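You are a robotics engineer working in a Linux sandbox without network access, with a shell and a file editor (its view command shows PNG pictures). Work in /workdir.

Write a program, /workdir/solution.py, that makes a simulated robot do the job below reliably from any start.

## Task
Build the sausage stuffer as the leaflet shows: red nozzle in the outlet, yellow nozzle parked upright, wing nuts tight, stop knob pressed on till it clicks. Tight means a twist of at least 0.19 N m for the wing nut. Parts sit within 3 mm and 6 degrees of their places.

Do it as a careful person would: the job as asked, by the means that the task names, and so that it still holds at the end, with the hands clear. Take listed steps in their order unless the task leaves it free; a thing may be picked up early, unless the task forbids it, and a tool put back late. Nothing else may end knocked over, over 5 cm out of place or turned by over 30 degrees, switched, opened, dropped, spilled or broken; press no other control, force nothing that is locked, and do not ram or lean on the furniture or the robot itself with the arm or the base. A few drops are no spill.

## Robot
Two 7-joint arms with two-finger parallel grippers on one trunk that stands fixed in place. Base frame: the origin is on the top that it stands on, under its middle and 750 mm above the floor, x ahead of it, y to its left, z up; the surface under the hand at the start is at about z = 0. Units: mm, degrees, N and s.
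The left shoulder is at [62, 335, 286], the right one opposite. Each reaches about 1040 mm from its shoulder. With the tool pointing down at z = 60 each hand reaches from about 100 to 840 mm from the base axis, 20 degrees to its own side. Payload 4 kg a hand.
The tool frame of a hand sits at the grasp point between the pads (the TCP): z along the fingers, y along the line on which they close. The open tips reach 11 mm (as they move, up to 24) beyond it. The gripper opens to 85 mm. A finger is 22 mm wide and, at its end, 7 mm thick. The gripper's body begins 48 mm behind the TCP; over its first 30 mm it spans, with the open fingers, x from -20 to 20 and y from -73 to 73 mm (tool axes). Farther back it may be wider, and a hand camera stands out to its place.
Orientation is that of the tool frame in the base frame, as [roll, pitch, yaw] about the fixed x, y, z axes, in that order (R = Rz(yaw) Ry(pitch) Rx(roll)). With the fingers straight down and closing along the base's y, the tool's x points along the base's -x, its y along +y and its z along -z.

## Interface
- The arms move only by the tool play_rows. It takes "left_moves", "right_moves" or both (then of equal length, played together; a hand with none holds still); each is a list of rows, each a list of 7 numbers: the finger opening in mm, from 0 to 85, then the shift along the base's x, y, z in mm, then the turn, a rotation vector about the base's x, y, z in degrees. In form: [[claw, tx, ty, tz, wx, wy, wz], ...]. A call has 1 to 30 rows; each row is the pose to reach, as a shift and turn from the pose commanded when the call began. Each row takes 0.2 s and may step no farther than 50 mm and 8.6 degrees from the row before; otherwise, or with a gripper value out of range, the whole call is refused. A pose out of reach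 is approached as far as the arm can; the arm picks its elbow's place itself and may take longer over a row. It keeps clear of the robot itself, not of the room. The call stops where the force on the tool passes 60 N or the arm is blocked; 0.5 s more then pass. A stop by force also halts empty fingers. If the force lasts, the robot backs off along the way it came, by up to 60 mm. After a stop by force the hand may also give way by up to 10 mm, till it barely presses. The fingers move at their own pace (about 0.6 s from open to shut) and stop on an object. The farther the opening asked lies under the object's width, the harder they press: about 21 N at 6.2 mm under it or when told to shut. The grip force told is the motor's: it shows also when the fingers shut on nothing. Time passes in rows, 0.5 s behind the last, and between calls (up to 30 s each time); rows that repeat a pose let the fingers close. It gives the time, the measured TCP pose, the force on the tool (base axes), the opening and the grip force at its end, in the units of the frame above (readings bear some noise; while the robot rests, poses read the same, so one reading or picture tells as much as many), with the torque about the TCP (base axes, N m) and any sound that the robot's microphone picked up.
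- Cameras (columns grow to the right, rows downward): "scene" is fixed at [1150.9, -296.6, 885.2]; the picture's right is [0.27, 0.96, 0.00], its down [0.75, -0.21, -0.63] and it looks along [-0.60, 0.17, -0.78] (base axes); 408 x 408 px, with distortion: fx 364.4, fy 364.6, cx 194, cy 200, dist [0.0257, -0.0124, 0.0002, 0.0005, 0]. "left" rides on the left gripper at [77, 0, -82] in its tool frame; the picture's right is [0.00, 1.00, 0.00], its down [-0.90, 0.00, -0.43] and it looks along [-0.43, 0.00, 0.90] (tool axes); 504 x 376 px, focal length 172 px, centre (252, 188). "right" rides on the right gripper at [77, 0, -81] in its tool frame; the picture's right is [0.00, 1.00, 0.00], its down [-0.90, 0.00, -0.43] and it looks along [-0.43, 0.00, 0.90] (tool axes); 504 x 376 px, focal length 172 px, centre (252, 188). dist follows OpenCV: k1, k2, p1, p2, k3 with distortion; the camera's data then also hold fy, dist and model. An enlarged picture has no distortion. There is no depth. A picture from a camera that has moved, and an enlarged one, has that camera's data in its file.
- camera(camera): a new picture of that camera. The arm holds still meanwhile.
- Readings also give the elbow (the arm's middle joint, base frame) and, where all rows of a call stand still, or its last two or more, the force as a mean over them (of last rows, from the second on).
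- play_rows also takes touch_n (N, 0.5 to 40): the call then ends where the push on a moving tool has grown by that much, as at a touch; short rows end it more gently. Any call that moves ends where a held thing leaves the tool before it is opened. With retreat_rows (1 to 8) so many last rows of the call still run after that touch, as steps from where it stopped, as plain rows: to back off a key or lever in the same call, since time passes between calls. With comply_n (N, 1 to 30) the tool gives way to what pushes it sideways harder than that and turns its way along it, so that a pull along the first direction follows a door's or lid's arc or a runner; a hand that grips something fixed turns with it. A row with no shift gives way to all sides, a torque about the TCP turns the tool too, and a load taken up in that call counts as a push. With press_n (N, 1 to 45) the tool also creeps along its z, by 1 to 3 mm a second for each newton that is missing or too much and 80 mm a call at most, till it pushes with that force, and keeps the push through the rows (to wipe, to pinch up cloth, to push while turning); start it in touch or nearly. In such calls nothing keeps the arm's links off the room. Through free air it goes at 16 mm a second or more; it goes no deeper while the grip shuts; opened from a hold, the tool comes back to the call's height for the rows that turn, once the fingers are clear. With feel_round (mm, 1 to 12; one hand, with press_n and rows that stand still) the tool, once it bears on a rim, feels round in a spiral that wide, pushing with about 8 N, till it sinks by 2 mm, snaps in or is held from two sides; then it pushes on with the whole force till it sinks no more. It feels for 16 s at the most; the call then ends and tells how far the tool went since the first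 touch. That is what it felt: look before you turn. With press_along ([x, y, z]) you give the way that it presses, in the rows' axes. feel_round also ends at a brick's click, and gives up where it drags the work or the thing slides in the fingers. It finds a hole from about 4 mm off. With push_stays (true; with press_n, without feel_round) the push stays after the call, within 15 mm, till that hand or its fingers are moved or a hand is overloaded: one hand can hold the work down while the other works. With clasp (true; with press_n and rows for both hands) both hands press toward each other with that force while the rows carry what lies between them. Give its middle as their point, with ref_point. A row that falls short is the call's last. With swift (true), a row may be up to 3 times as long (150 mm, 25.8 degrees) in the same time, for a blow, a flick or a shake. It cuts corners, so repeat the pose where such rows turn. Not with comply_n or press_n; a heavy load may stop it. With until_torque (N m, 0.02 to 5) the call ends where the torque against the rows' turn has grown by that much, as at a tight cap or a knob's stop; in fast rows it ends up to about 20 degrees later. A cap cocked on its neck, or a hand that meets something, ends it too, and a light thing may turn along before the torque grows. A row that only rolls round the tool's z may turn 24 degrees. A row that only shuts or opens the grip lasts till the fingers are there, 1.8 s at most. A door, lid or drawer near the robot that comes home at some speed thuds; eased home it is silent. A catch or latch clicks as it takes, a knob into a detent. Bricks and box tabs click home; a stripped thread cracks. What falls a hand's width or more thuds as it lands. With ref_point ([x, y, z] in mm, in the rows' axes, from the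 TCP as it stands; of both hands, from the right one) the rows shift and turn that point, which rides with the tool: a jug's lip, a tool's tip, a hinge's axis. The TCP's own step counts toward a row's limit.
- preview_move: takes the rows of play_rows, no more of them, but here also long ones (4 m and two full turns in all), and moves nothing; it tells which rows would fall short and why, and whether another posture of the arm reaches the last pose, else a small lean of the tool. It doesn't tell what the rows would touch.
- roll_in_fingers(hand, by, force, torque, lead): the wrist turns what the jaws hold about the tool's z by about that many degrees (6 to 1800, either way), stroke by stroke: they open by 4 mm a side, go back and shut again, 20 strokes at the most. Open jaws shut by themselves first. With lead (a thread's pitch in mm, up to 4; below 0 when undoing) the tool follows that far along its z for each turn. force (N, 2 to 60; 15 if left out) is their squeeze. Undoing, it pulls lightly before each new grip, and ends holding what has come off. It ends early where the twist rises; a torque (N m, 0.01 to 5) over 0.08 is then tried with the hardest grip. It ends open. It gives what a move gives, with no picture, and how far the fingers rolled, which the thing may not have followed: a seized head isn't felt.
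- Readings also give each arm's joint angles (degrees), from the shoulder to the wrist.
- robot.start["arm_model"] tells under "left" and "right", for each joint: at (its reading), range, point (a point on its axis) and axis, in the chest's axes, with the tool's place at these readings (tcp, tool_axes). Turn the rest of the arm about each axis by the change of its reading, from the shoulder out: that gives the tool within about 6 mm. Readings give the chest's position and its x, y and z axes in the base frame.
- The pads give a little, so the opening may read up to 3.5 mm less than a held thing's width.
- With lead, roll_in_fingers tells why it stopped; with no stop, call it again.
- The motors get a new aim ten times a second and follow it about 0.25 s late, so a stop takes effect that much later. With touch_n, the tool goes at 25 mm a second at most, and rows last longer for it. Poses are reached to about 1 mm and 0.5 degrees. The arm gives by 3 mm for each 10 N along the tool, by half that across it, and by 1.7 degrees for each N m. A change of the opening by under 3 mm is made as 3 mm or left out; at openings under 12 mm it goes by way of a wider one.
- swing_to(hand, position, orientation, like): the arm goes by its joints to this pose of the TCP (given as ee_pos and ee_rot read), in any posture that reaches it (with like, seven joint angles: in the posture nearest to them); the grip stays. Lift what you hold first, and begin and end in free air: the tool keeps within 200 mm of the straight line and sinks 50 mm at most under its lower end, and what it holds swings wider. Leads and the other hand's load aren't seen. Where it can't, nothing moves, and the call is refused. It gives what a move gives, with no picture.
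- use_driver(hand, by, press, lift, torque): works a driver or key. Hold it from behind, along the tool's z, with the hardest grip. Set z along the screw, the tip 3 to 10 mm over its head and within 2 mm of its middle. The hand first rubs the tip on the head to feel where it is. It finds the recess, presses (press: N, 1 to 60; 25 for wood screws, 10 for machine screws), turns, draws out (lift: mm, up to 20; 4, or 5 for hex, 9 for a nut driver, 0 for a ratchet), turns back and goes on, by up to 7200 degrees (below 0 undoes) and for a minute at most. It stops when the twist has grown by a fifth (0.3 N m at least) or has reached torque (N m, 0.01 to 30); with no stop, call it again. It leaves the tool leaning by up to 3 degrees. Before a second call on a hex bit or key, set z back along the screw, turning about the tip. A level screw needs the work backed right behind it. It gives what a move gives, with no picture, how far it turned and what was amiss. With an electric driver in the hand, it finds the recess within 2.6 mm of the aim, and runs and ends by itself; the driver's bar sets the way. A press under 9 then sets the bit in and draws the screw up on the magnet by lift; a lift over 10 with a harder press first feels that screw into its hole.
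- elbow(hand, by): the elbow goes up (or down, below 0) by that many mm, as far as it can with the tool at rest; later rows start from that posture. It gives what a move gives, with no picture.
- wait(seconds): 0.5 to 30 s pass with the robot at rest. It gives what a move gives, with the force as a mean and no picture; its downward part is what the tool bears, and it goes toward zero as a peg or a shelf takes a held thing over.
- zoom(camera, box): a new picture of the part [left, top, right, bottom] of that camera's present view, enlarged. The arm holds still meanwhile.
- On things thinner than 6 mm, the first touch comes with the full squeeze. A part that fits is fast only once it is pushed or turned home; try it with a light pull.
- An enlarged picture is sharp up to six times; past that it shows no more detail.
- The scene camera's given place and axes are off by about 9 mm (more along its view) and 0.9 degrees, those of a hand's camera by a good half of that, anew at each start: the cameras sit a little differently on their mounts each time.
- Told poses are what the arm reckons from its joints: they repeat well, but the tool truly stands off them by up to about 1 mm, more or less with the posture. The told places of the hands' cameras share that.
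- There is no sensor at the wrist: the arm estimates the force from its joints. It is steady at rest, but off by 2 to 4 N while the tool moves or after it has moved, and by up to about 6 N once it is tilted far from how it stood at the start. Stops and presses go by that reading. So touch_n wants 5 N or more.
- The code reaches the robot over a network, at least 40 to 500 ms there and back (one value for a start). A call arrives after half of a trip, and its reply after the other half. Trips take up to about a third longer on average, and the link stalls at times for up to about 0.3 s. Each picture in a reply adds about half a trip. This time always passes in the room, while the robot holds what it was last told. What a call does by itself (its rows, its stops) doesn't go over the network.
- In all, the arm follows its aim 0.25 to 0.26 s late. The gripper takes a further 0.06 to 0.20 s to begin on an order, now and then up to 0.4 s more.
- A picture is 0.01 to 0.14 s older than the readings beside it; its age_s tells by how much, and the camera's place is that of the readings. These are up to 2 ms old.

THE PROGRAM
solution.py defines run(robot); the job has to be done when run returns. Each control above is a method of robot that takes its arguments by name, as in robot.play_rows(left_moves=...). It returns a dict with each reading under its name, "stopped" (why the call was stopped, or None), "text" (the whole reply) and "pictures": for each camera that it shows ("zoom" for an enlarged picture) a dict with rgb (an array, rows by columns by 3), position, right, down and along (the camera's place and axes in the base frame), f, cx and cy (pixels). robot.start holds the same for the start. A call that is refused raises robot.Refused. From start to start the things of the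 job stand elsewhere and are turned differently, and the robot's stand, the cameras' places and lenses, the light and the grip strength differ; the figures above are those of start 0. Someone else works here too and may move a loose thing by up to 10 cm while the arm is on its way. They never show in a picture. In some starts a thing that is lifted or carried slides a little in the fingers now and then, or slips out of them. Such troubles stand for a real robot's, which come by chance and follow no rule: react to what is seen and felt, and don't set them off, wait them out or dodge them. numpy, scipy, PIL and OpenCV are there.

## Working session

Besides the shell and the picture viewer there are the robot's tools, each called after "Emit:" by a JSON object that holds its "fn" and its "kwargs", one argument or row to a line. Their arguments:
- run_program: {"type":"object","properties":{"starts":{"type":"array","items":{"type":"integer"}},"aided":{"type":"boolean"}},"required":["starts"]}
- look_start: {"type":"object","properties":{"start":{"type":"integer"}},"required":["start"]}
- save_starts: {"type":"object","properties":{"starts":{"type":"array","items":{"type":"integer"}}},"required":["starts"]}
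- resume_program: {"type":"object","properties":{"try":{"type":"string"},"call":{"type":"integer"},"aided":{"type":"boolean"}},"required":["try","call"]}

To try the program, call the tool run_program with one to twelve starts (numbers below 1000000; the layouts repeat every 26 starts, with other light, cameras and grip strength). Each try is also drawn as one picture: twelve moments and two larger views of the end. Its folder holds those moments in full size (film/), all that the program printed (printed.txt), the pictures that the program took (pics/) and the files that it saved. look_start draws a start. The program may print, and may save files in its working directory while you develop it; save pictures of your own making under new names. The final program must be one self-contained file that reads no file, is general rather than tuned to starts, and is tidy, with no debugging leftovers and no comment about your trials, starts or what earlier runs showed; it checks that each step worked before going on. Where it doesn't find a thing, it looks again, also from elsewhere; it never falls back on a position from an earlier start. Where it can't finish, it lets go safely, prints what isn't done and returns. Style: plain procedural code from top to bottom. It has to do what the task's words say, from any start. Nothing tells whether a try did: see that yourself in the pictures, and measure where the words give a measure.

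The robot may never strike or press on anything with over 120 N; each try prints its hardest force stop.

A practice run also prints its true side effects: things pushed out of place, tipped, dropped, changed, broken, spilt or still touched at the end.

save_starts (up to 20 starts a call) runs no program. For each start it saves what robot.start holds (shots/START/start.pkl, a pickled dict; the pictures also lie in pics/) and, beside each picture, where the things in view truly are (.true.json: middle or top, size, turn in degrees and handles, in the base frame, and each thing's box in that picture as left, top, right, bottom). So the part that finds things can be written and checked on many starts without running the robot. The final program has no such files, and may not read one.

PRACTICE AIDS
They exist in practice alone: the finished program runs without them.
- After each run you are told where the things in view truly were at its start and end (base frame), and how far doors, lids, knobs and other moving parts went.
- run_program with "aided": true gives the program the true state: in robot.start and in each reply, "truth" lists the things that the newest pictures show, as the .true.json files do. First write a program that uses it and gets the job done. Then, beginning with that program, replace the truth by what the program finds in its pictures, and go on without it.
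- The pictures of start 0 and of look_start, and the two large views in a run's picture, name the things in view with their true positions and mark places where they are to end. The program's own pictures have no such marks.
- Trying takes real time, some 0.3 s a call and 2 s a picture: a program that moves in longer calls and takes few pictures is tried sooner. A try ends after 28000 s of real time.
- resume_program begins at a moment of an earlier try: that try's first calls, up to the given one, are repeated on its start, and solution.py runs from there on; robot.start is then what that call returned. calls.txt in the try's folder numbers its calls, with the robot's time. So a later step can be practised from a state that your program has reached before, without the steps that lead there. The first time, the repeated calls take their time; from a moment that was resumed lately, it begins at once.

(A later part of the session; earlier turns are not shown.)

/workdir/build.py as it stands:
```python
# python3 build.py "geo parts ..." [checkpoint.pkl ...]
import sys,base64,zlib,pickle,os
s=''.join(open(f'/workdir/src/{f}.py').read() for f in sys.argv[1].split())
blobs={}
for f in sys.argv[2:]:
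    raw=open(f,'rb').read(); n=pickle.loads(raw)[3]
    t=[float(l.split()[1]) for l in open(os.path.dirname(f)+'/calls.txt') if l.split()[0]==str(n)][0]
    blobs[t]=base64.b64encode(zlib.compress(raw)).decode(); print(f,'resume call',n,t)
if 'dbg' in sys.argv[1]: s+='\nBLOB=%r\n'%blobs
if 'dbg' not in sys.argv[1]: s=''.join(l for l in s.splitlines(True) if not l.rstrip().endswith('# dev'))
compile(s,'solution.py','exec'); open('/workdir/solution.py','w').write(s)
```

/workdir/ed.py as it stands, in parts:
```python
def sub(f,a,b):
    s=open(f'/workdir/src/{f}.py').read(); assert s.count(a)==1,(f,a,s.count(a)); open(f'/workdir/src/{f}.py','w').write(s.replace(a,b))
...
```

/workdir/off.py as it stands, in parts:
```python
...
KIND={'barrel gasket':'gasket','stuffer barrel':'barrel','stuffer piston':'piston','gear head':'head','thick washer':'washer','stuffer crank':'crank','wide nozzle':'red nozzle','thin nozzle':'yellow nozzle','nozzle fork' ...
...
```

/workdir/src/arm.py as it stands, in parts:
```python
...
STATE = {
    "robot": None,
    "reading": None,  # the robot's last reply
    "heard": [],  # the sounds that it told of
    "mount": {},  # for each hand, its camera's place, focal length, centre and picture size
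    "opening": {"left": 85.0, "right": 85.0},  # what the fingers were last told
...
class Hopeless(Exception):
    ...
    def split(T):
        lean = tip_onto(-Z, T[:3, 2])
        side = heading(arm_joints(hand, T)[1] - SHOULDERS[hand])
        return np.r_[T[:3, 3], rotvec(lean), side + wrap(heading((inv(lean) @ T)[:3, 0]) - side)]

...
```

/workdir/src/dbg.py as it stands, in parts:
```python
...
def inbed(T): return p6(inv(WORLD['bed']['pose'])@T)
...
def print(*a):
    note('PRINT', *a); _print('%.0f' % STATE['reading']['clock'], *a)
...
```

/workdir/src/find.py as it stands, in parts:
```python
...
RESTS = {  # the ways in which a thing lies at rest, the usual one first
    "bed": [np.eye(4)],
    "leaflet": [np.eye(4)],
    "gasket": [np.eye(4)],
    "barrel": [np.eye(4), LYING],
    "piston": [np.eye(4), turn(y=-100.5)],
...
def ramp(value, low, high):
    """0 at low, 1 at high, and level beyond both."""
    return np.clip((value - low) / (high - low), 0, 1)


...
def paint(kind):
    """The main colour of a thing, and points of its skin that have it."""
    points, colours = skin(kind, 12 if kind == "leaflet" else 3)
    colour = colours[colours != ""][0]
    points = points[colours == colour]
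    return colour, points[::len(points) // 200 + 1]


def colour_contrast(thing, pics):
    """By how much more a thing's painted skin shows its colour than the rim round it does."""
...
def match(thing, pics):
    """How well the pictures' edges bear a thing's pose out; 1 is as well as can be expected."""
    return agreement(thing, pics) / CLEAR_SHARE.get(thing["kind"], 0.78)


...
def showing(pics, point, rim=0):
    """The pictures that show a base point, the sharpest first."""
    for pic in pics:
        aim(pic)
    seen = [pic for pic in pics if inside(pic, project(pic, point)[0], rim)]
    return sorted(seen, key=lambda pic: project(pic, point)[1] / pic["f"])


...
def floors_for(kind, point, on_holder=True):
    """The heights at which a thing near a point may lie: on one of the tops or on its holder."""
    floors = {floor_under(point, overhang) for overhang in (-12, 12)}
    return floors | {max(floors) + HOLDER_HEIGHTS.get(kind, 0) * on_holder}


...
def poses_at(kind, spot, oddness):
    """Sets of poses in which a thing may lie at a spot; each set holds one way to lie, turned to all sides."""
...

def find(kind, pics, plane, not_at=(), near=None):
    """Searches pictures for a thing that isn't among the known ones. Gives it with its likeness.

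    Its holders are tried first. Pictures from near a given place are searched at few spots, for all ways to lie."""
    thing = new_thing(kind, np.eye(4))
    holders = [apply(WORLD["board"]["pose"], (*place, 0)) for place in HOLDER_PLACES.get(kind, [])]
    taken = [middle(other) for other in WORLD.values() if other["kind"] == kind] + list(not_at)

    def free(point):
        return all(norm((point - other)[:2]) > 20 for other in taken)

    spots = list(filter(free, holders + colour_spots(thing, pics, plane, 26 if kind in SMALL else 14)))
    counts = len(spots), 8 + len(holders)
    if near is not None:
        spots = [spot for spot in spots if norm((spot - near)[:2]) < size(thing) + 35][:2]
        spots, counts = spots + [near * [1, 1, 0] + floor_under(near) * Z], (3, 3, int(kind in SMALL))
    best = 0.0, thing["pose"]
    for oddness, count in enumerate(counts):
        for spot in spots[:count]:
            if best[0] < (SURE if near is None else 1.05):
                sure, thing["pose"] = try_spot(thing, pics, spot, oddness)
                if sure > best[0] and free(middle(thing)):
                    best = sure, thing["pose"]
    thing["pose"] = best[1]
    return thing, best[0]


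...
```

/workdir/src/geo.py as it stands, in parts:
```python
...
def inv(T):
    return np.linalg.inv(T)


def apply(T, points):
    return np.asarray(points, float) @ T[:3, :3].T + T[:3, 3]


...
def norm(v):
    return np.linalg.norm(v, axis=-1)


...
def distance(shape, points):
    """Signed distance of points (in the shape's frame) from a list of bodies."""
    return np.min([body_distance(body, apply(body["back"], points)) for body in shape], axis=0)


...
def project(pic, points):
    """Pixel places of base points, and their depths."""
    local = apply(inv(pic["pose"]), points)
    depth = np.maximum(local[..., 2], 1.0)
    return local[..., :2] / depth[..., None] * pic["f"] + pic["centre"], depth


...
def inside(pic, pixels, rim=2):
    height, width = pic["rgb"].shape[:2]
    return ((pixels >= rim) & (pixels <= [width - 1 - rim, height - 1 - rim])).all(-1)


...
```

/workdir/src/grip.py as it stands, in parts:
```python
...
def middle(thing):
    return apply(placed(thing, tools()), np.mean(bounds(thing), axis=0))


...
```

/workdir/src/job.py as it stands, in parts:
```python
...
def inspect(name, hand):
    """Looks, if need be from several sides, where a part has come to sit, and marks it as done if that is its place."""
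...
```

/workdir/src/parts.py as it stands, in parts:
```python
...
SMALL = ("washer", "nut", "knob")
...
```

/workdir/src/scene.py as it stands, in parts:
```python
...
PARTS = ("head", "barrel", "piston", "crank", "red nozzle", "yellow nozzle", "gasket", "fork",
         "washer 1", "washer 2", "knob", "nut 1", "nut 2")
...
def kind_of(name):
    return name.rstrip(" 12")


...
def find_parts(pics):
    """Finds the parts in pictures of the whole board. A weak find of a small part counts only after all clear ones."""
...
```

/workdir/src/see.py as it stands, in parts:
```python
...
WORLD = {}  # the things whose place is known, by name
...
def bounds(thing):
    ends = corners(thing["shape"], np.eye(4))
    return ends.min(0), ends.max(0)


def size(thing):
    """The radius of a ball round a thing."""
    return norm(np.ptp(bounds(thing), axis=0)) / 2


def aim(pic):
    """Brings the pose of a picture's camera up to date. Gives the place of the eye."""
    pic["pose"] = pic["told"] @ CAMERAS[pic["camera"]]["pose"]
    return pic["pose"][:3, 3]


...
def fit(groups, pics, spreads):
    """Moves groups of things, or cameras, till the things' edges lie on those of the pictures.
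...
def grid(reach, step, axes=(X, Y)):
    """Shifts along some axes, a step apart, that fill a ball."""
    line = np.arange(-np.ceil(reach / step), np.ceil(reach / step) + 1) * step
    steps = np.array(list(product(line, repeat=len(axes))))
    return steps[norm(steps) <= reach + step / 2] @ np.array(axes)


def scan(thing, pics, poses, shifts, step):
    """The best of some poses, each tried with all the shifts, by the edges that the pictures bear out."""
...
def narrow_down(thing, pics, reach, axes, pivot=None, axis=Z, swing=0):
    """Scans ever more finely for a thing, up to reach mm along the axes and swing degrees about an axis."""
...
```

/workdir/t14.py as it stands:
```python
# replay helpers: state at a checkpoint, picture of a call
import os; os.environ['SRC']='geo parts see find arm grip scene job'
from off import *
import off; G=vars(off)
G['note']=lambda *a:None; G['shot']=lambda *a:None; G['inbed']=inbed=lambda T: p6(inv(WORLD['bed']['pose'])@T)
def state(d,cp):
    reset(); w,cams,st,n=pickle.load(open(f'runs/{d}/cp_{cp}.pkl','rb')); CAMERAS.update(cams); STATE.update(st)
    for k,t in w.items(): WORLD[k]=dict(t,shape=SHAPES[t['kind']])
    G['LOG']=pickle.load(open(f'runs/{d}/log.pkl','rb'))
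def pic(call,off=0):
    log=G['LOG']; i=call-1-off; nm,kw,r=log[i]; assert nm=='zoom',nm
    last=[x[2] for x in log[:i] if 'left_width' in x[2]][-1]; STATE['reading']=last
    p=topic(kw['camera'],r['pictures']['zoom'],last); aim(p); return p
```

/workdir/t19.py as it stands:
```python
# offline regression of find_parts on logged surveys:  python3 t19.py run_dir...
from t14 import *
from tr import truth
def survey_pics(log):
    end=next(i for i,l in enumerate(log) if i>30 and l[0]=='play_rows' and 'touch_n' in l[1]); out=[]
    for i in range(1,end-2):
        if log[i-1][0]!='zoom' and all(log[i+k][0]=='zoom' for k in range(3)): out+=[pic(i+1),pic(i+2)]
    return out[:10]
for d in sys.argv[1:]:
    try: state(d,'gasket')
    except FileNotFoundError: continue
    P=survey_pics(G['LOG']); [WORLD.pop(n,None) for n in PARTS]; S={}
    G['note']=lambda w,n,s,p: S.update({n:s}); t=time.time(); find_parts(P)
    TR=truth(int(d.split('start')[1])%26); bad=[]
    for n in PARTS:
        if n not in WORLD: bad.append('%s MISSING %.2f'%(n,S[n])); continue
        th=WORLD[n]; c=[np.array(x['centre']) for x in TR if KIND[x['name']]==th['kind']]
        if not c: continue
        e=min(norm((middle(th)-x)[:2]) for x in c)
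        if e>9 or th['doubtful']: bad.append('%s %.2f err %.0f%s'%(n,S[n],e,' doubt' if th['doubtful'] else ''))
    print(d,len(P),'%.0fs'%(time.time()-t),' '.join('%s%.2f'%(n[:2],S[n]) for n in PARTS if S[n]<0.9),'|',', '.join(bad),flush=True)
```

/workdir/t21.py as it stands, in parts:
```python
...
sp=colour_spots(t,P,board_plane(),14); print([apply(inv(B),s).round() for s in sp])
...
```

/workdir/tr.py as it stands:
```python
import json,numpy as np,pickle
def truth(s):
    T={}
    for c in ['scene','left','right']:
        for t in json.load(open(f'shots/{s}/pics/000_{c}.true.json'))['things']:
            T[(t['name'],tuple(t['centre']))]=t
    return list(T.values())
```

```bash
cd /workdir; cat >> t21.py <<'E'
spot=sp[0]; thing=t; reach=6+size(t)/4; views=showing(P,spot,-30)[:3]
print(spot,[ (project(v,spot)[0].round(),round(project(v,spot)[1]/v['f'],2)) for v in views], floors_for('yellow nozzle',spot))
shifts=grid(reach,reach/7)
tries=[scan(thing,views,poses,shifts,reach/7) for poses in poses_at(thing['kind'],spot,0)]
for sc,thing['pose'] in tries:
    print(sc,inbed(thing['pose']))
    narrow_down(thing, views, reach / 4, (X, Y), apply(thing["pose"], np.mean(bounds(thing), axis=0)), Z, 10); print(inbed(thing['pose']))
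    fit([([thing], [2, 2, 0.7, 1, 1, 4])], views, (1.2,.7,.5,.3)); print(inbed(thing['pose']),match(thing,views),colour_contrast(thing,views))
E
OMP_NUM_THREADS=1 python3 t21.py | tail -5
```

```text
0.053273162623097794 [ 318.09 -267.78  -12.11   -0.33    0.16 -141.73]
[424.79 114.73  12.17] [(array([-30., -28.]), np.float64(0.71)), (array([221., -22.]), np.float64(0.72)), (array([469., -21.]), np.float64(0.72))] {np.float64(12.300450285207154)}
22.233372547868107 [ 201.14 -101.72    0.     -0.     -0.   -135.2 ]
[ 202.13 -101.51    0.     -0.     -0.   -134.2 ]
[ 202.   -103.2    -0.      0.12    0.23 -134.2 ] 0.0 0.004355384036898613
```

```bash
cd /workdir; grep -n "showing(" src/*.py; grep -n "def explore" -A32 src/scene.py; grep -n "def search_views" -A14 src/scene.py; grep -n "last seen" src/*.py
```

```text
src/find.py:118:def showing(pics, point, rim=0):
src/find.py:213:    views = showing(pics, spot, -30)[:3]
99:def explore():
100-    """Sets both cameras right and finds the bed, the board, the leaflet and the parts."""
101-    close, wide, stops = [], [], set(SWEEPS[0])
102-    WORLD.clear()
103-    for hand in HANDS:
104-        travel(hand, over(hand, (450, 0, 0), 500, -20 if hand == "left" else 20))
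105-        CAMERAS[hand]["pose"] = np.eye(4)
106-        pads = view_pads(hand)
107-        if "bed" not in WORLD:
108-            find_bed(hand)
109-        calibrate(hand, *pads)
110-        mine = share_of(hand, stops) if hand == HANDS[0] else list(stops)
111-        stops -= set(mine)
112-        more = survey(hand, sorted(mine, key=abs))
113-        close, wide = close + more[0], wide + more[1]
114-    board, sure = find_board(wide)
115-    if sure < LIKELY:
116-        raise Trouble("the board was not found")
117-    WORLD["board"], WORLD["holders"] = board, new_thing("holders", board["pose"])
118-    leaflet, sure = find("leaflet", wide, board_plane(400, 10))
119-    note('leaflet', sure, inbed(leaflet['pose']))  # dev
120-    if sure > LIKELY:
121-        WORLD["leaflet"] = leaflet
122-    find_parts(close)
123-    for pic in close: shot(pic, [WORLD[n] for n in PARTS if n in WORLD], 'survey')  # dev
124-
125-
126-def search_views(last):
127-    """Sets of pictures, taken as they are needed: round a part's last place, then of the board from several sides."""
128-    if last is not None:
129-        point, hand, pics = last * [1, 1, 0], nearer_hand(last), []
130-        for twist in (-30, 30):
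131-            travel(hand, over(hand, point, 440, heading(point - SHOULDERS[hand]) + twist))
126:def search_views(last):
127-    """Sets of pictures, taken as they are needed: round a part's last place, then of the board from several sides."""
128-    if last is not None:
129-        point, hand, pics = last * [1, 1, 0], nearer_hand(last), []
130-        for twist in (-30, 30):
131-            travel(hand, over(hand, point, 440, heading(point - SHOULDERS[hand]) + twist))
132-            pics.append(look(hand, point, 170))
133-        yield pics
134-    for twist, stops in SWEEPS.items():
135-        shares = {hand: share_of(hand, stops) for hand in HANDS}
136-        yield [pic for hand in HANDS for pic in survey(hand, shares[hand], twist)[0]]
137-
138-
139-def search(name, pics, not_at):
140-    """Searches pictures for a part and looks at each likely place from near by. Tells whether it was found."""
src/arm.py:13:    "last seen": {},  # the last places of parts that are lost
src/inj.py:30:        note('PRINT FAILED', name, e); STATE['last seen'].clear(); _print('FAILED', name, e)
src/job.py:419:    last, not_at = STATE["last seen"].pop(name, None), []
src/job.py:574:    elif STATE["last seen"]:
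src/job.py:575:        look_for(next(iter(STATE["last seen"])))
src/scene.py:149:        not_at.append(STATE["last seen"].pop(name))
src/scene.py:155:    STATE["last seen"][name] = middle(WORLD.pop(name))
src/scene.py:202:        STATE["last seen"][name] = spot
```

```bash
cd /workdir; python3 - <<'E'
from ed import *
import inspect; print(inspect.getsource(sub))
E
sed -n 116,126p src/find.py; sed -n 414,428p src/job.py
```

```text
def sub(f,a,b):
    s=open(f'/workdir/src/{f}.py').read(); assert s.count(a)==1,(f,a,s.count(a)); open(f'/workdir/src/{f}.py','w').write(s.replace(a,b))



def showing(pics, point, rim=0):
    """The pictures that show a base point, the sharpest first."""
    for pic in pics:
        aim(pic)
    seen = [pic for pic in pics if inside(pic, project(pic, point)[0], rim)]
    return sorted(seen, key=lambda pic: project(pic, point)[1] / pic["f"])


def beside(name, points):
    return there


def look_for(name):
    """Looks for a part whose place is not known. Tells whether it was found."""
    last, not_at = STATE["last seen"].pop(name, None), []
    near_place = last is not None and name not in NUTS and norm((last - seat_of(name)[:3, 3])[:2]) < 110
    for k, pics in enumerate(search_views(last)):
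        if search(name, pics, not_at) or (k == 0 and near_place and fell_into_place(name)):
            return True
    return False


# ---------------------------------------------------------------- the wing nuts
```

```bash
cd /workdir; python3 - <<'E'
from ed import *
sub('find','''def showing(pics, point, rim=0):
    """The pictures that show a base point, the sharpest first."""
    for pic in pics:
        aim(pic)
    seen = [pic for pic in pics if inside(pic, project(pic, point)[0], rim)]
    return sorted(seen, key=lambda pic: project(pic, point)[1] / pic["f"])
''','''def showing(pics, point):
    """The pictures that show a base point or come near it: first those with it well inside, then the sharper ones."""
    ranked = []
    for pic in pics:
        aim(pic)
        pixel, depth = project(pic, point)
        if inside(pic, pixel, -30):
            ranked.append((not inside(pic, pixel, 15), depth / pic["f"], pic))
    return [pic for _, _, pic in sorted(ranked, key=lambda entry: entry[:2])]
''')
sub('find','showing(pics, spot, -30)[:3]','showing(pics, spot)[:3]')
sub('scene','''    find_parts(close)
''','''    find_parts(close)
    STATE["last seen"] = {name: None for name in PARTS if name not in WORLD and kind_of(name) not in SMALL}
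''')
sub('arm','''# the last places of parts that are lost''','''# the parts that are to be looked for at once, each with its last place if it has one''')
E
ls runs | grep -E "^03[1236]_" | tr '\n' ' '
export OMP_NUM_THREADS=1 OPENBLAS_NUM_THREADS=1
A=($(ls runs | grep -E "^03[1236]_")); (python3 t19.py ${A[@]:0:16} > /tmp/r1.txt 2>&1 & python3 t19.py ${A[@]:16} > /tmp/r2.txt 2>&1; wait); cat /tmp/r1.txt /tmp/r2.txt
```

```text
031_start183 031_start185 031_start188 031_start192 031_start193 031_start196 031_start197 031_start199 032_start200 032_start202 032_start203 032_start205 032_start209 032_start222 032_start224 032_start225 033_start206 033_start207 033_start210 033_start235 033_start248 033_start261 033_start277 033_start285 036_start338 036_start341 036_start342 036_start344 036_start345 036_start348 036_start350 036_start351 
Still running in the background as job /tmp/bash_jobs.1000/6f390f651bef (pid 27884).
```

```bash
cat /tmp/r1.txt /tmp/r2.txt
```

```text
031_start183 10 17s  | 
031_start185 10 18s cr0.89 | 
031_start188 10 22s ba0.90 cr0.88 | 
031_start192 10 109s cr0.87 nu0.83 nu0.72 | nut 2 0.72 err 1 doubt
031_start193 10 19s cr0.89 | 
031_start196 10 19s  | 
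031_start197 10 24s cr0.87 | 
031_start199 10 18s  | 
032_start200 10 39s ba0.87 | 
032_start202 10 19s cr0.89 kn0.89 | 
032_start203 10 51s cr0.90 nu0.88 | washer 2 0.91 err 81
032_start205 10 19s  | 
032_start209 10 19s  | 
032_start222 10 22s cr0.90 | 
032_start224 10 40s cr0.87 nu0.89 nu0.89 | nut 2 0.89 err 1 doubt
032_start225 10 52s ba0.89 cr0.90 nu0.83 | 
033_start206 10 17s  | 
033_start207 10 17s cr0.89 nu0.89 | 
033_start210 10 203s ba0.75 cr0.83 wa0.88 wa0.86 kn0.79 nu0.72 | washer 2 0.86 err 79, knob 0.79 err 72 doubt, nut 2 0.72 err 2 doubt
033_start235 10 19s cr0.88 | 
033_start248 10 17s cr0.89 | 
033_start261 10 30s cr0.85 | 
033_start277 10 81s he0.89 ba0.79 re0.86 nu0.90 | 
033_start285 10 37s cr0.89 kn0.87 | 
036_start338 10 65s cr0.90 fo0.89 nu0.74 | nut 2 0.74 err 2 doubt
036_start341 10 19s cr0.89 | 
036_start342 10 19s  | 
036_start344 10 59s cr0.85 nu0.88 | 
036_start345 10 21s  | 
036_start348 10 17s cr0.90 | 
036_start350 10 78s nu0.63 | nut 2 0.63 err 7 doubt
036_start351 10 37s  | nut 2 0.91 err 1 doubt
```

```bash
cd /workdir; for d in 032_start203 033_start210; do grep -E "found (washer|knob)|closer (washer|knob)|PRINT|confirm (washer|knob)" runs/$d/notes.txt | cut -c1-150; echo; done
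```

```text
[43 69s] found washer 1 0.98 [ -70.57 -170.02    8.01    0.01   -0.   -125.1 ]
[43 69s] found washer 2 0.91 [-205.51 -175.46    0.01   -0.03    0.04 -132.6 ]
[43 69s] found knob 1.06 [-336.15 -134.7    -0.09    0.03   -0.03 -137.1 ]
[126 245s] confirm washer 1 [-0.15  1.33 -0.15  0.02 -0.02 -0.  ] 1.01 [ -69.42 -171.42    7.96    0.     -0.06 -161.01]
[129 250s] confirm washer 1 [ 0.14 -0.18  0.13 -0.    0.02 -0.  ] 0.83 [ -69.61 -171.29    8.09    0.02   -0.05 -161.01]
[148 283s] confirm washer 2 [ 5.49 -0.22  8.63 -0.03 -0.04  0.  ] 0.60 [-197.51 -175.9     8.02   -0.02   -0.01    0.63]
[150 292s] confirm washer 2 [0.92 2.46 0.03 0.01 0.01 0.  ] 0.54 [-196.27 -173.58    8.05   -0.     -0.     -7.54]
[150 292s] PRINT washer 2: it is not where it was seen
[155 299s] found washer 2 1.07 [-122.82 -170.79    7.96   -0.01   -0.01 -129.72]
[160 312s] closer washer 2 1.08 [-123.2  -169.91    6.28   -0.01    0.25 -142.22]
[163 323s] confirm washer 2 [ 0.2  -1.26  1.43 -0.21  0.09 -0.  ] 1.01 [-122.83 -171.13    7.7    -0.03    0.13    7.76]
[166 327s] confirm washer 2 [0.23 0.1  0.02 0.03 0.04 0.  ] 0.85 [-122.62 -171.      7.73    0.      0.18    7.76]
[187 364s] PRINT nut 1: it is not where it was seen
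[380 833s] confirm knob [ 0.16 -0.25  0.14  0.05 -0.12 -0.  ] 0.97 [-334.17 -136.26   -0.17    0.07   -0.11   64.11]
[383 838s] confirm knob [-0.28 -0.07 -0.18  0.06 -0.   -0.  ] 0.84 [-334.23 -136.53   -0.36    0.13   -0.07   64.11]

[43 69s] found washer 1 0.88 [-125.57 -169.42    7.86   -0.03    0.1  -125.24]
[43 69s] found washer 2 0.86 [-205.73 -172.8     8.     -0.05    0.02 -127.74]
[43 69s] found knob 0.79 [ -65.8  -167.84    0.81   14.49  -14.94 -113.69]
[43 69s] found knob 0.79 [ -65.8  -167.84    0.81   14.49  -14.94 -113.69]
[49 116s] closer knob 0.40 [ -66.22 -168.49    4.07   18.54  -27.71   79.54]
[59 152s] found knob 0.80 [-110.49   -2.73    0.04   -0.01   -0.02 -125.24]
[64 179s] closer knob 0.18 [ -80.5   -48.06   28.17   17.61 -152.69    6.03]
[64 179s] found knob 0.77 [ -67.19 -167.64    3.04   11.49   -9.02  -88.63]
[70 216s] closer knob 0.39 [ -73.3  -168.19    3.05   -0.48  -22.65  -18.34]
[70 216s] found knob 0.75 [-223.13    3.01    0.03   -0.02    0.   -125.24]
[74 243s] closer knob 0.13 [-228.48   12.     11.74   62.26  -74.19   61.64]
[98 276s] found knob 0.76 [ -37.68 -219.34    0.64   69.31  -73.69   64.72]
[103 308s] closer knob 0.78 [ -41.   -218.8     0.52   66.29  -71.29   66.15]
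[149 392s] PRINT piston: it slipped out of the fingers
[216 498s] confirm washer 1 [ 0.2  -0.19 -0.68 -0.05 -0.06  0.  ] 1.00 [-125.03 -169.92    7.8     0.01    0.02  -16.28]
[219 503s] confirm washer 1 [ 0.   -0.19  0.07 -0.01  0.04 -0.  ] 0.84 [-125.08 -170.11    7.86    0.      0.05  -16.28]
[237 535s] confirm washer 2 [ 5.56  9.16 -0.62  0.01 -0.03 -0.  ] -0.01 [-198.59 -165.47    7.96    0.01    0.01   -6.42]
[237 535s] PRINT washer 2: it is not where it was seen
[242 542s] found washer 2 1.19 [ -69.75 -170.78    7.81   -0.03    0.06 -145.11]
[248 561s] closer washer 2 0.82 [ -72.49 -169.85    8.36    0.37   -0.08 -125.1 ]
[250 574s] confirm washer 2 [-2.3  -0.96 -0.62  0.21 -0.22 -0.  ] 1.07 [ -70.03 -170.26    7.76    0.01   -0.02  147.79]
[253 579s] confirm washer 2 [ 0.29  0.15 -0.05  0.02 -0.05 -0.  ] 1.05 [ -70.35 -170.23    7.71    0.09   -0.02  147.79]
[357 833s] PRINT nut 2: it slipped out of the fingers
[472 1175s] confirm knob [ 0.19 -0.61  1.14  0.26  0.25  0.  ] 0.80 [ -40.37 -220.01    0.54   73.3   -60.21   55.25]
[475 1179s] confirm knob [-0.24  0.03  0.25 -0.1   0.2  -0.  ] 0.90 [ -40.48 -220.25    0.33   73.1   -60.09   55.3 ]
[487 1205s] confirm knob [ 0.54  0.73 -0.18 -0.14 -0.12  0.  ] 0.95 [  12.66 -164.54   -0.17    0.06    0.     35.61]
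[490 1209s] confirm knob [ 0.17 -0.35 -0.1   0.01  0.12  0.  ] 0.89 [  13.01 -164.73   -0.28    0.03    0.13   35.61]
```

```bash
cd /workdir; grep -E "found crank" runs/032_start203/notes.txt runs/033_start210/notes.txt | cut -c1-150; ls runs/032_start203 | grep -E "o_0043|o_0148|o_0150"; python3 - <<'E'
import cv2,glob,numpy as np
f=sorted(glob.glob('runs/032_start203/o_0043*'))+sorted(glob.glob('runs/032_start203/o_0148*'))+sorted(glob.glob('runs/032_start203/o_0150*'))
ims=[cv2.imread(x) for x in f]
ims=[cv2.resize(i,(504,376)) for i in ims]
cv2.imwrite('/tmp/m.png',np.vstack([np.hstack(ims[i:i+3]) for i in range(0,12,3)]))
E
```

```text
runs/032_start203/notes.txt:[43 69s] found crank 0.90 [-200.7  -174.92   14.13  -69.18  -67.39   70.37]
runs/033_start210/notes.txt:[43 69s] found crank 0.83 [-200.67 -172.84   15.04  -66.07  -67.35   70.35]
o_0043_0.jpg
o_0043_1.jpg
o_0043_2.jpg
o_0043_3.jpg
o_0043_4.jpg
o_0043_5.jpg
o_0043_6.jpg
o_0043_7.jpg
o_0043_8.jpg
o_0043_9.jpg
o_0148_4.jpg
o_0150_5.jpg
```

View /tmp/m.png

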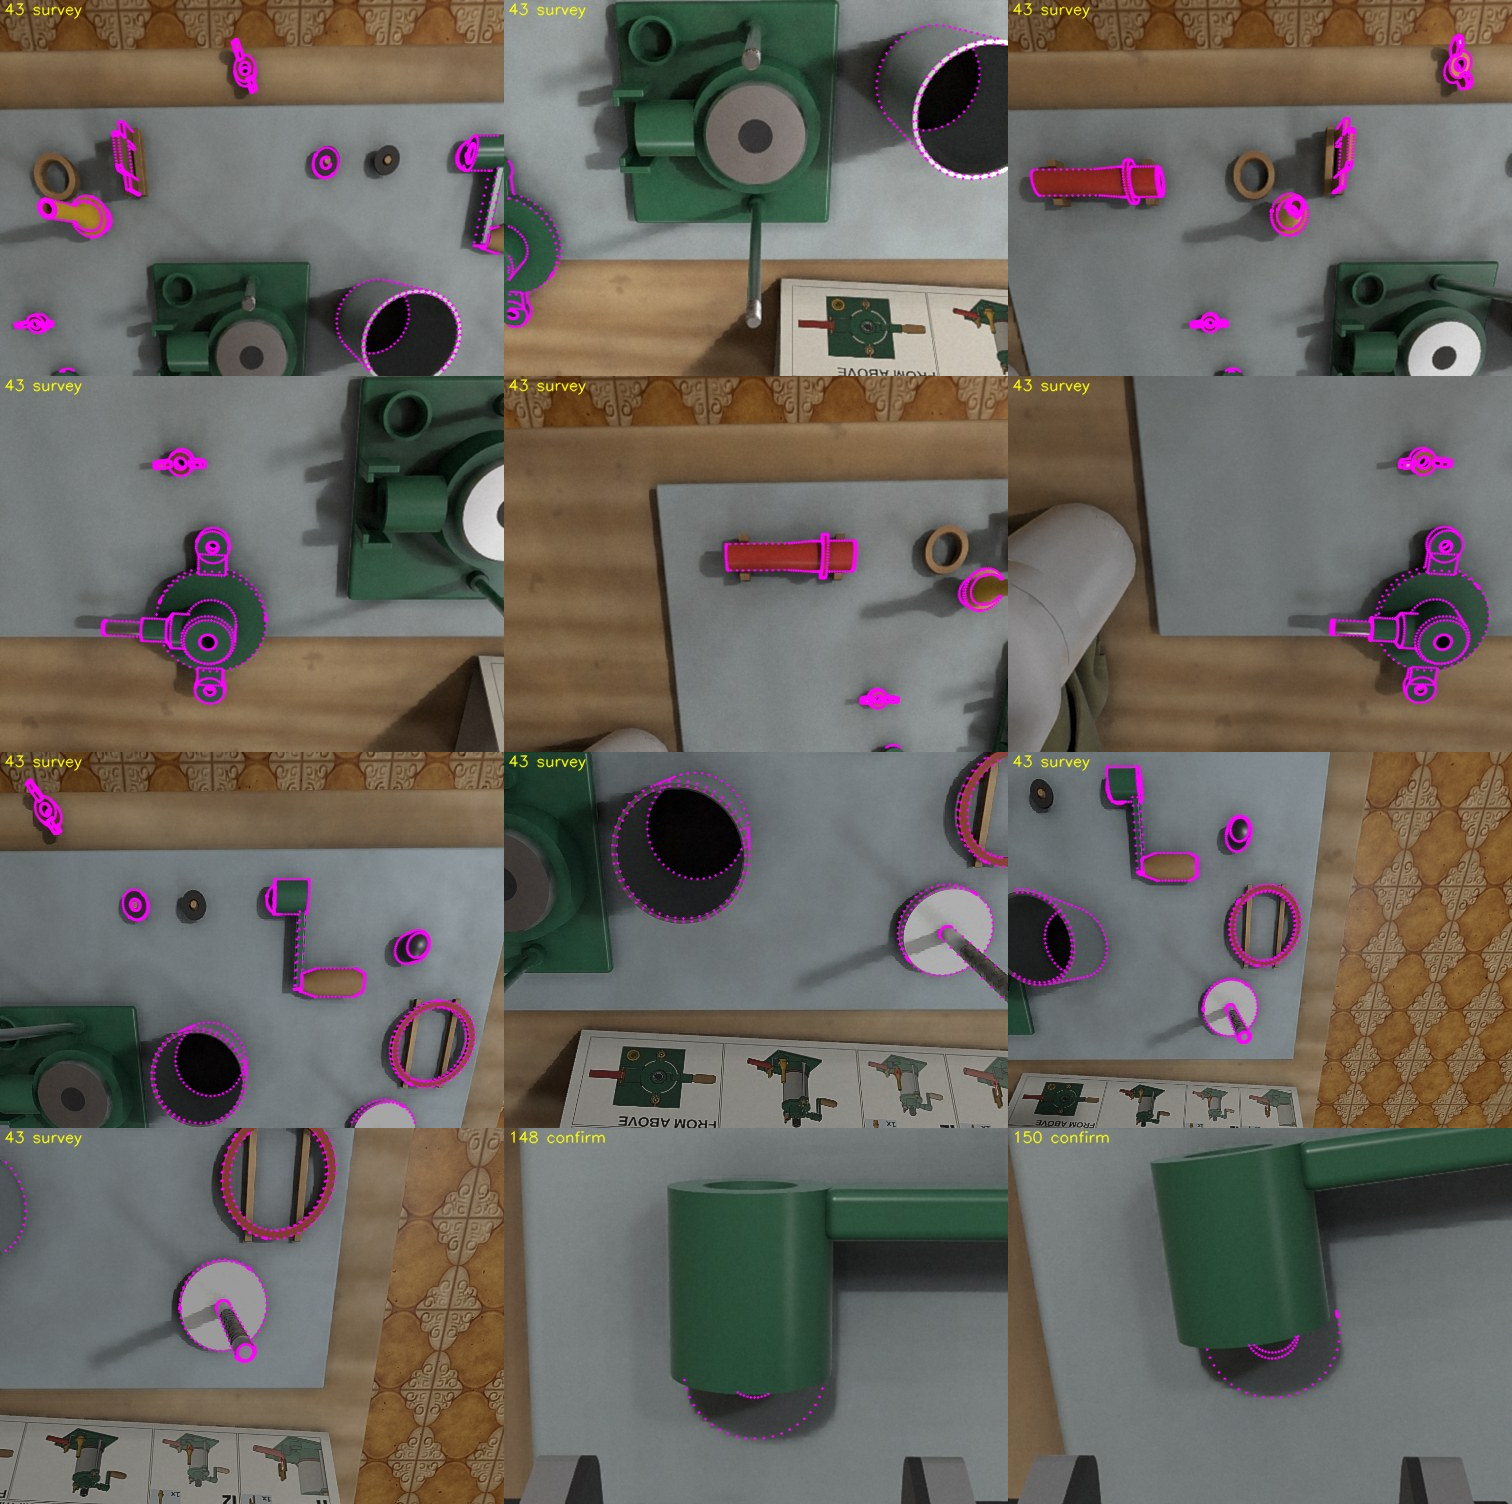

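```bash
cd /workdir; python3 - <<'E'
from ed import *
sub('find','''def find(kind, pics, plane, not_at=(), near=None):''','''def intrusion(thing):
    """How deep a thing, at its pose, would stick in the bed or in another known part."""
    points = apply(thing["pose"], paint(thing["kind"])[1])
    others = [other for other in WORLD.values() if other["kind"] in RESTS and not other["hand"]]
    return -min((distance(other["shape"], apply(inv(other["pose"]), points)).min() for other in others), default=0)


def find(kind, pics, plane, not_at=(), near=None):''')
sub('find','''                if sure > best[0] and free(middle(thing)):''','''                sure *= 1 - 0.5 * ramp(intrusion(thing), 1.5, 3.5)
                if sure > best[0] and free(middle(thing)):''')
E
export OMP_NUM_THREADS=1 OPENBLAS_NUM_THREADS=1
(timeout 560 python3 t19.py 033_start210 032_start203 032_start224 032_start225 036_start345 036_start341 031_start183 031_start185 > /tmp/r1.txt 2>&1 & timeout 560 python3 t19.py 031_start192 036_start338 036_start350 036_start351 033_start277 036_start344 032_start200 > /tmp/r2.txt 2>&1; wait); cat /tmp/r1.txt /tmp/r2.txt
```

```text
033_start210 10 216s ba0.75 cr0.83 wa0.88 wa0.84 kn0.67 nu0.72 | knob 0.67 err 1 doubt, nut 2 0.72 err 2 doubt
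032_start203 10 60s cr0.90 wa0.87 nu0.88 | 
032_start224 10 36s cr0.87 nu0.89 nu0.89 | nut 2 0.89 err 1 doubt
032_start225 10 49s ba0.89 cr0.90 nu0.83 | 
036_start345 10 19s  | 
036_start341 10 18s cr0.89 | 
031_start183 10 17s  | 
031_start185 10 19s cr0.89 | 
031_start192 10 120s cr0.87 nu0.83 nu0.72 | nut 2 0.72 err 1 doubt
036_start338 10 67s cr0.90 fo0.89 nu0.74 | nut 2 0.74 err 2 doubt
036_start350 10 75s nu0.63 | nut 2 0.63 err 7 doubt
036_start351 10 34s  | nut 2 0.91 err 1 doubt
033_start277 10 75s he0.89 ba0.79 re0.86 nu0.90 | 
036_start344 10 57s cr0.85 nu0.88 | 
032_start200 10 44s ba0.87 | 
```

```bash
cd /workdir; cat > t22.py <<'E'
from t14 import *
from tr import truth
import re
for d in sorted(glob.glob('runs/03[236]_*'))+sys.argv[1:]:
    d=d.split('/')[-1]; N=open(f'runs/{d}/notes.txt').read().splitlines()
    ev=[l for l in N if 'PRINT' in l]
    state(d,'gasket'); TR=truth(int(d.split('start')[1])%26); STATE['reading']=[x[2] for x in G['LOG'] if 'left_width' in x[2]][0]; bad=[]
    for n in PARTS:
        if n not in WORLD: bad.append(n+' MISSING'); continue
        th=WORLD[n]; c=[np.array(x['centre']) for x in TR if KIND[x['name']]==th['kind']]
        e=min([norm((middle(th)-x)[:2]) for x in c],default=-1)
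        if e>9: bad.append('%s err %.0f'%(n,e))
    if ev or bad: print(d,bad,[re.sub(r'\[\d+ ','[',l).replace('PRINT ','') for l in ev])
E
OMP_NUM_THREADS=1 python3 t22.py
```

```text
032_start202 [] ['[711s] crank: it is not where it was seen']
032_start203 ['washer 2 err 81'] ['[292s] washer 2: it is not where it was seen', '[364s] nut 1: it is not where it was seen']
033_start206 [] ['[106s] gasket: it slipped out of the fingers']
033_start207 [] ['[122s] gasket: it slipped out of the fingers', '[235s] piston: it slipped out of the fingers', '[270s] piston: it slipped out of the fingers', '[513s] nut 1: it is not where it was seen']
033_start210 ['washer 2 err 79', 'knob err 72'] ['[392s] piston: it slipped out of the fingers', '[535s] washer 2: it is not where it was seen', '[833s] nut 2: it slipped out of the fingers']
033_start248 [] ['[532s] nut 2: it is not where it was seen']
033_start261 [] ['[691s] crank: it slipped out of the fingers']
036_start345 ['yellow nozzle MISSING'] []
036_start350 [] ['[437s] nut 1: it slipped out of the fingers', '[485s] nut 1: it slipped out of the fingers']
```

```bash
cd /workdir; f(){ grep -E "(found|closer|confirm) $2|PRINT" runs/$1/notes.txt | cut -c1-150; echo; }; f 032_start202 crank; f 032_start203 "nut 1"; f 033_start207 "nut 1"; f 033_start248 "nut 2"
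```

```text
[42 72s] found crank 0.85 [-200.41 -174.32   10.93  -69.64  -67.22   70.87]
[344 711s] confirm crank [-8.45 -2.07  2.78  0.04  1.92 -0.05] 0.06 [-202.88 -183.85   13.42  -70.39  -65.98   69.6 ]
[344 711s] PRINT crank: it is not where it was seen
[349 719s] found crank 0.92 [-239.67 -187.38   11.48  -61.06  -82.36   81.98]
[354 740s] closer crank 0.95 [-239.68 -187.11   13.05  -60.9   -82.1    82.2 ]
[356 749s] confirm crank [-0.52 -0.54 -0.22 -0.15  0.28  0.08] 1.02 [-239.32 -187.53   13.6   -61.22  -82.01   81.96]
[359 753s] confirm crank [ 0.35 -0.    0.49  0.01  0.05  0.23] 1.00 [-239.89 -187.34   13.59  -61.44  -81.88   82.09]

[43 69s] found nut 1 1.06 [232.87 -27.2   -0.09   0.37   0.42 -88.93]
[150 292s] PRINT washer 2: it is not where it was seen
[187 364s] confirm nut 1 [  0.8   -3.35   0.73   0.08  -0.5  -10.9 ] 0.00 [230.63 -26.18   0.06   0.    -0.02 -99.61]
[187 364s] PRINT nut 1: it is not where it was seen
[194 381s] found nut 1 1.03 [316.12 -35.97  -0.04  -0.23  -0.1  -60.99]
[201 401s] closer nut 1 1.29 [316.85 -34.58  -1.47   0.12  -0.01 -60.34]
[206 416s] confirm nut 1 [-0.79 -0.24 -0.03  0.11  0.01  0.12] 1.32 [317.45 -35.15  -1.5    0.05  -0.02 119.78]
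[209 421s] confirm nut 1 [-0.13  0.79  1.13  0.1  -0.03 -0.05] 1.25 [316.84 -35.65  -0.37   0.13   0.06 119.72]

[43 76s] found nut 1 0.97 [  23.25  119.32   -0.62    0.2     0.07 -111.55]
[52 122s] PRINT gasket: it slipped out of the fingers
[115 235s] PRINT piston: it slipped out of the fingers
[134 270s] PRINT piston: it slipped out of the fingers
[234 474s] confirm nut 1 [-0.13  0.01  0.11  0.21  0.01 -1.08] 1.24 [ 23.88 119.22  -0.28   0.24  -0.05  67.26]
[237 479s] confirm nut 1 [-0.14 -0.06  0.02 -0.06  0.21  0.03] 1.12 [ 23.88 119.06  -0.26   0.07   0.1   67.28]
[252 513s] confirm nut 1 [ -4.23  14.82  -0.01   0.01   0.22 -11.97] 0.02 [  33.16 -165.71   -0.      0.      0.   -117.19]
[252 513s] PRINT nut 1: it is not where it was seen
[257 523s] found nut 1 0.98 [ -50.92 -111.54   -0.1     0.31    0.37  -83.84]
[261 531s] closer nut 1 1.28 [ -51.07 -110.91   -0.3    -0.06    0.35  -84.37]
[263 552s] confirm nut 1 [ 0.08  0.25 -0.    0.13 -0.06 -0.17] 1.25 [ -50.81 -110.96   -0.31   -0.      0.21  -84.54]
[266 557s] confirm nut 1 [ 0.11 -0.1   0.06 -0.02 -0.07 -0.01] 1.19 [ -50.9  -111.08   -0.24   -0.07    0.17  -84.56]
[278 579s] confirm nut 1 [-0.07  0.55 -0.33  0.26 -0.42 -2.11] 1.25 [  18.14 -165.46   -0.27    0.11    0.14  162.65]
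[281 584s] confirm nut 1 [-0.08 -0.33  0.15  0.09 -0.03  0.02] 1.21 [  18.31 -165.17   -0.12    0.17    0.26  162.67]

[43 77s] found nut 2 1.02 [-122.14 -117.74   -0.54   -0.21   -0.19  -47.3 ]
[244 527s] confirm nut 2 [-0.27  0.68  0.85  0.09 -0.23 -0.15] 1.16 [-122.12 -118.82   -0.36    0.08    0.26  132.72]
[247 532s] confirm nut 2 [-0.19  2.66  0.38 -0.16 -0.03 -1.04] 0.03 [-123.95 -120.77    0.02    0.03    0.05  131.68]
[247 532s] PRINT nut 2: it is not where it was seen
[253 542s] found nut 2 1.03 [-185.83  -72.64   -0.04    0.24    0.51  -41.51]
[257 551s] closer nut 2 1.23 [-186.34  -72.4    -0.71   -0.29   -0.12  -41.74]
[259 556s] confirm nut 2 [-0.53 -0.08  0.43 -0.07 -0.12  0.17] 1.20 [-185.89  -72.7    -0.28   -0.04    0.22  138.43]
[262 561s] confirm nut 2 [-0.12  0.42 -0.13  0.04 -0.07 -0.02] 1.19 [-186.08  -73.09   -0.41    0.07    0.24  138.42]
```

```bash
cd /workdir; cat src/inj.py; python3 build.py "geo parts see find arm grip scene job dbg inj"
```

```text
# ---- development only: the fingers are opened once in mid-carry, to try the recovery
INJ = dict(plan=None, gone={})
CHANCE = {'gasket': 0.2, 'barrel': 0.5, 'piston': 0.2, 'head': 0.4, 'washer 1': 0.9, 'washer 2': 0.0, 'nut 1': 0.5, 'nut 2': 0.0, 'knob': 0.9, 'crank': 0.6,
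          'red nozzle': 0.9, 'fork': 0.9, 'yellow nozzle': 0.9}
SKIP = ('washer 2', 'nut 2')
_play = play
def play(hand, poses, opening=None, **options):
    if INJ['plan'] is None:
        rng = np.random.default_rng(int(np.asarray(STATE['robot'].start['pictures']['left']['rgb']).sum()) if 'pictures' in STATE['robot'].start else 1)
        INJ['plan'] = {n: rng.uniform(25, 330) for n, p in CHANCE.items() if rng.random() < p}; note('PLAN', {n: round(v) for n, v in INJ['plan'].items()})
    thing = load(hand); name = next((n for n in WORLD if WORLD[n] is thing), None)
    if name in INJ['plan'] and not options and opening is None:
        p = np.array([aimed(hand)[:3, 3]] + [T[:3, 3] for T in poses]); run_ = INJ['gone'].get(name, 0) + np.cumsum(norm(np.diff(p, axis=0)))
        INJ['gone'][name] = run_[-1]
        if run_[-1] > INJ['plan'][name]:
            k = int(np.argmax(run_ > INJ['plan'].pop(name))); poses = (list(poses) + [poses[-1]] * 7)[:k + 7]
            opening = [0] * k + [min(width(hand) + 12, 85)] * 2 + [0] * 5
            note('DROP', name, 'at', inbed(poses[k] @ thing['pose'])[:3])
            if width(hand) > 40: poses, opening = poses + [poses[-1]] * 3, opening + [0] * 3
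    return _play(hand, poses, opening, **options)
def run_down(name): WORLD[name]['done'] = True
def tighten(): return True
_mount2 = mount
def mount(name):
    if name in SKIP: return
    try: _mount2(name)
    except (Trouble, Hopeless, RuntimeError) as e:
        note('PRINT FAILED', name, e); STATE['last seen'].clear(); _print('FAILED', name, e)
        if name in ('gasket', 'barrel', 'piston', 'head'): raise
        recover(); keep_at('clear', clear_hands, 2)
_forget = forget
def forget(name):
    _forget(name)
_look_for = look_for
def look_for(name):
    try: return _look_for(name)
    finally: note('TRUTH', name, [(t['name'], np.round(apply(inv(WORLD['bed']['pose']), t['centre'])).tolist(), t.get('size')) for t in DBG.get('truth', []) if name.split()[0] in t['name'].replace('wide', 'red').replace('thin', 'yellow')])
```

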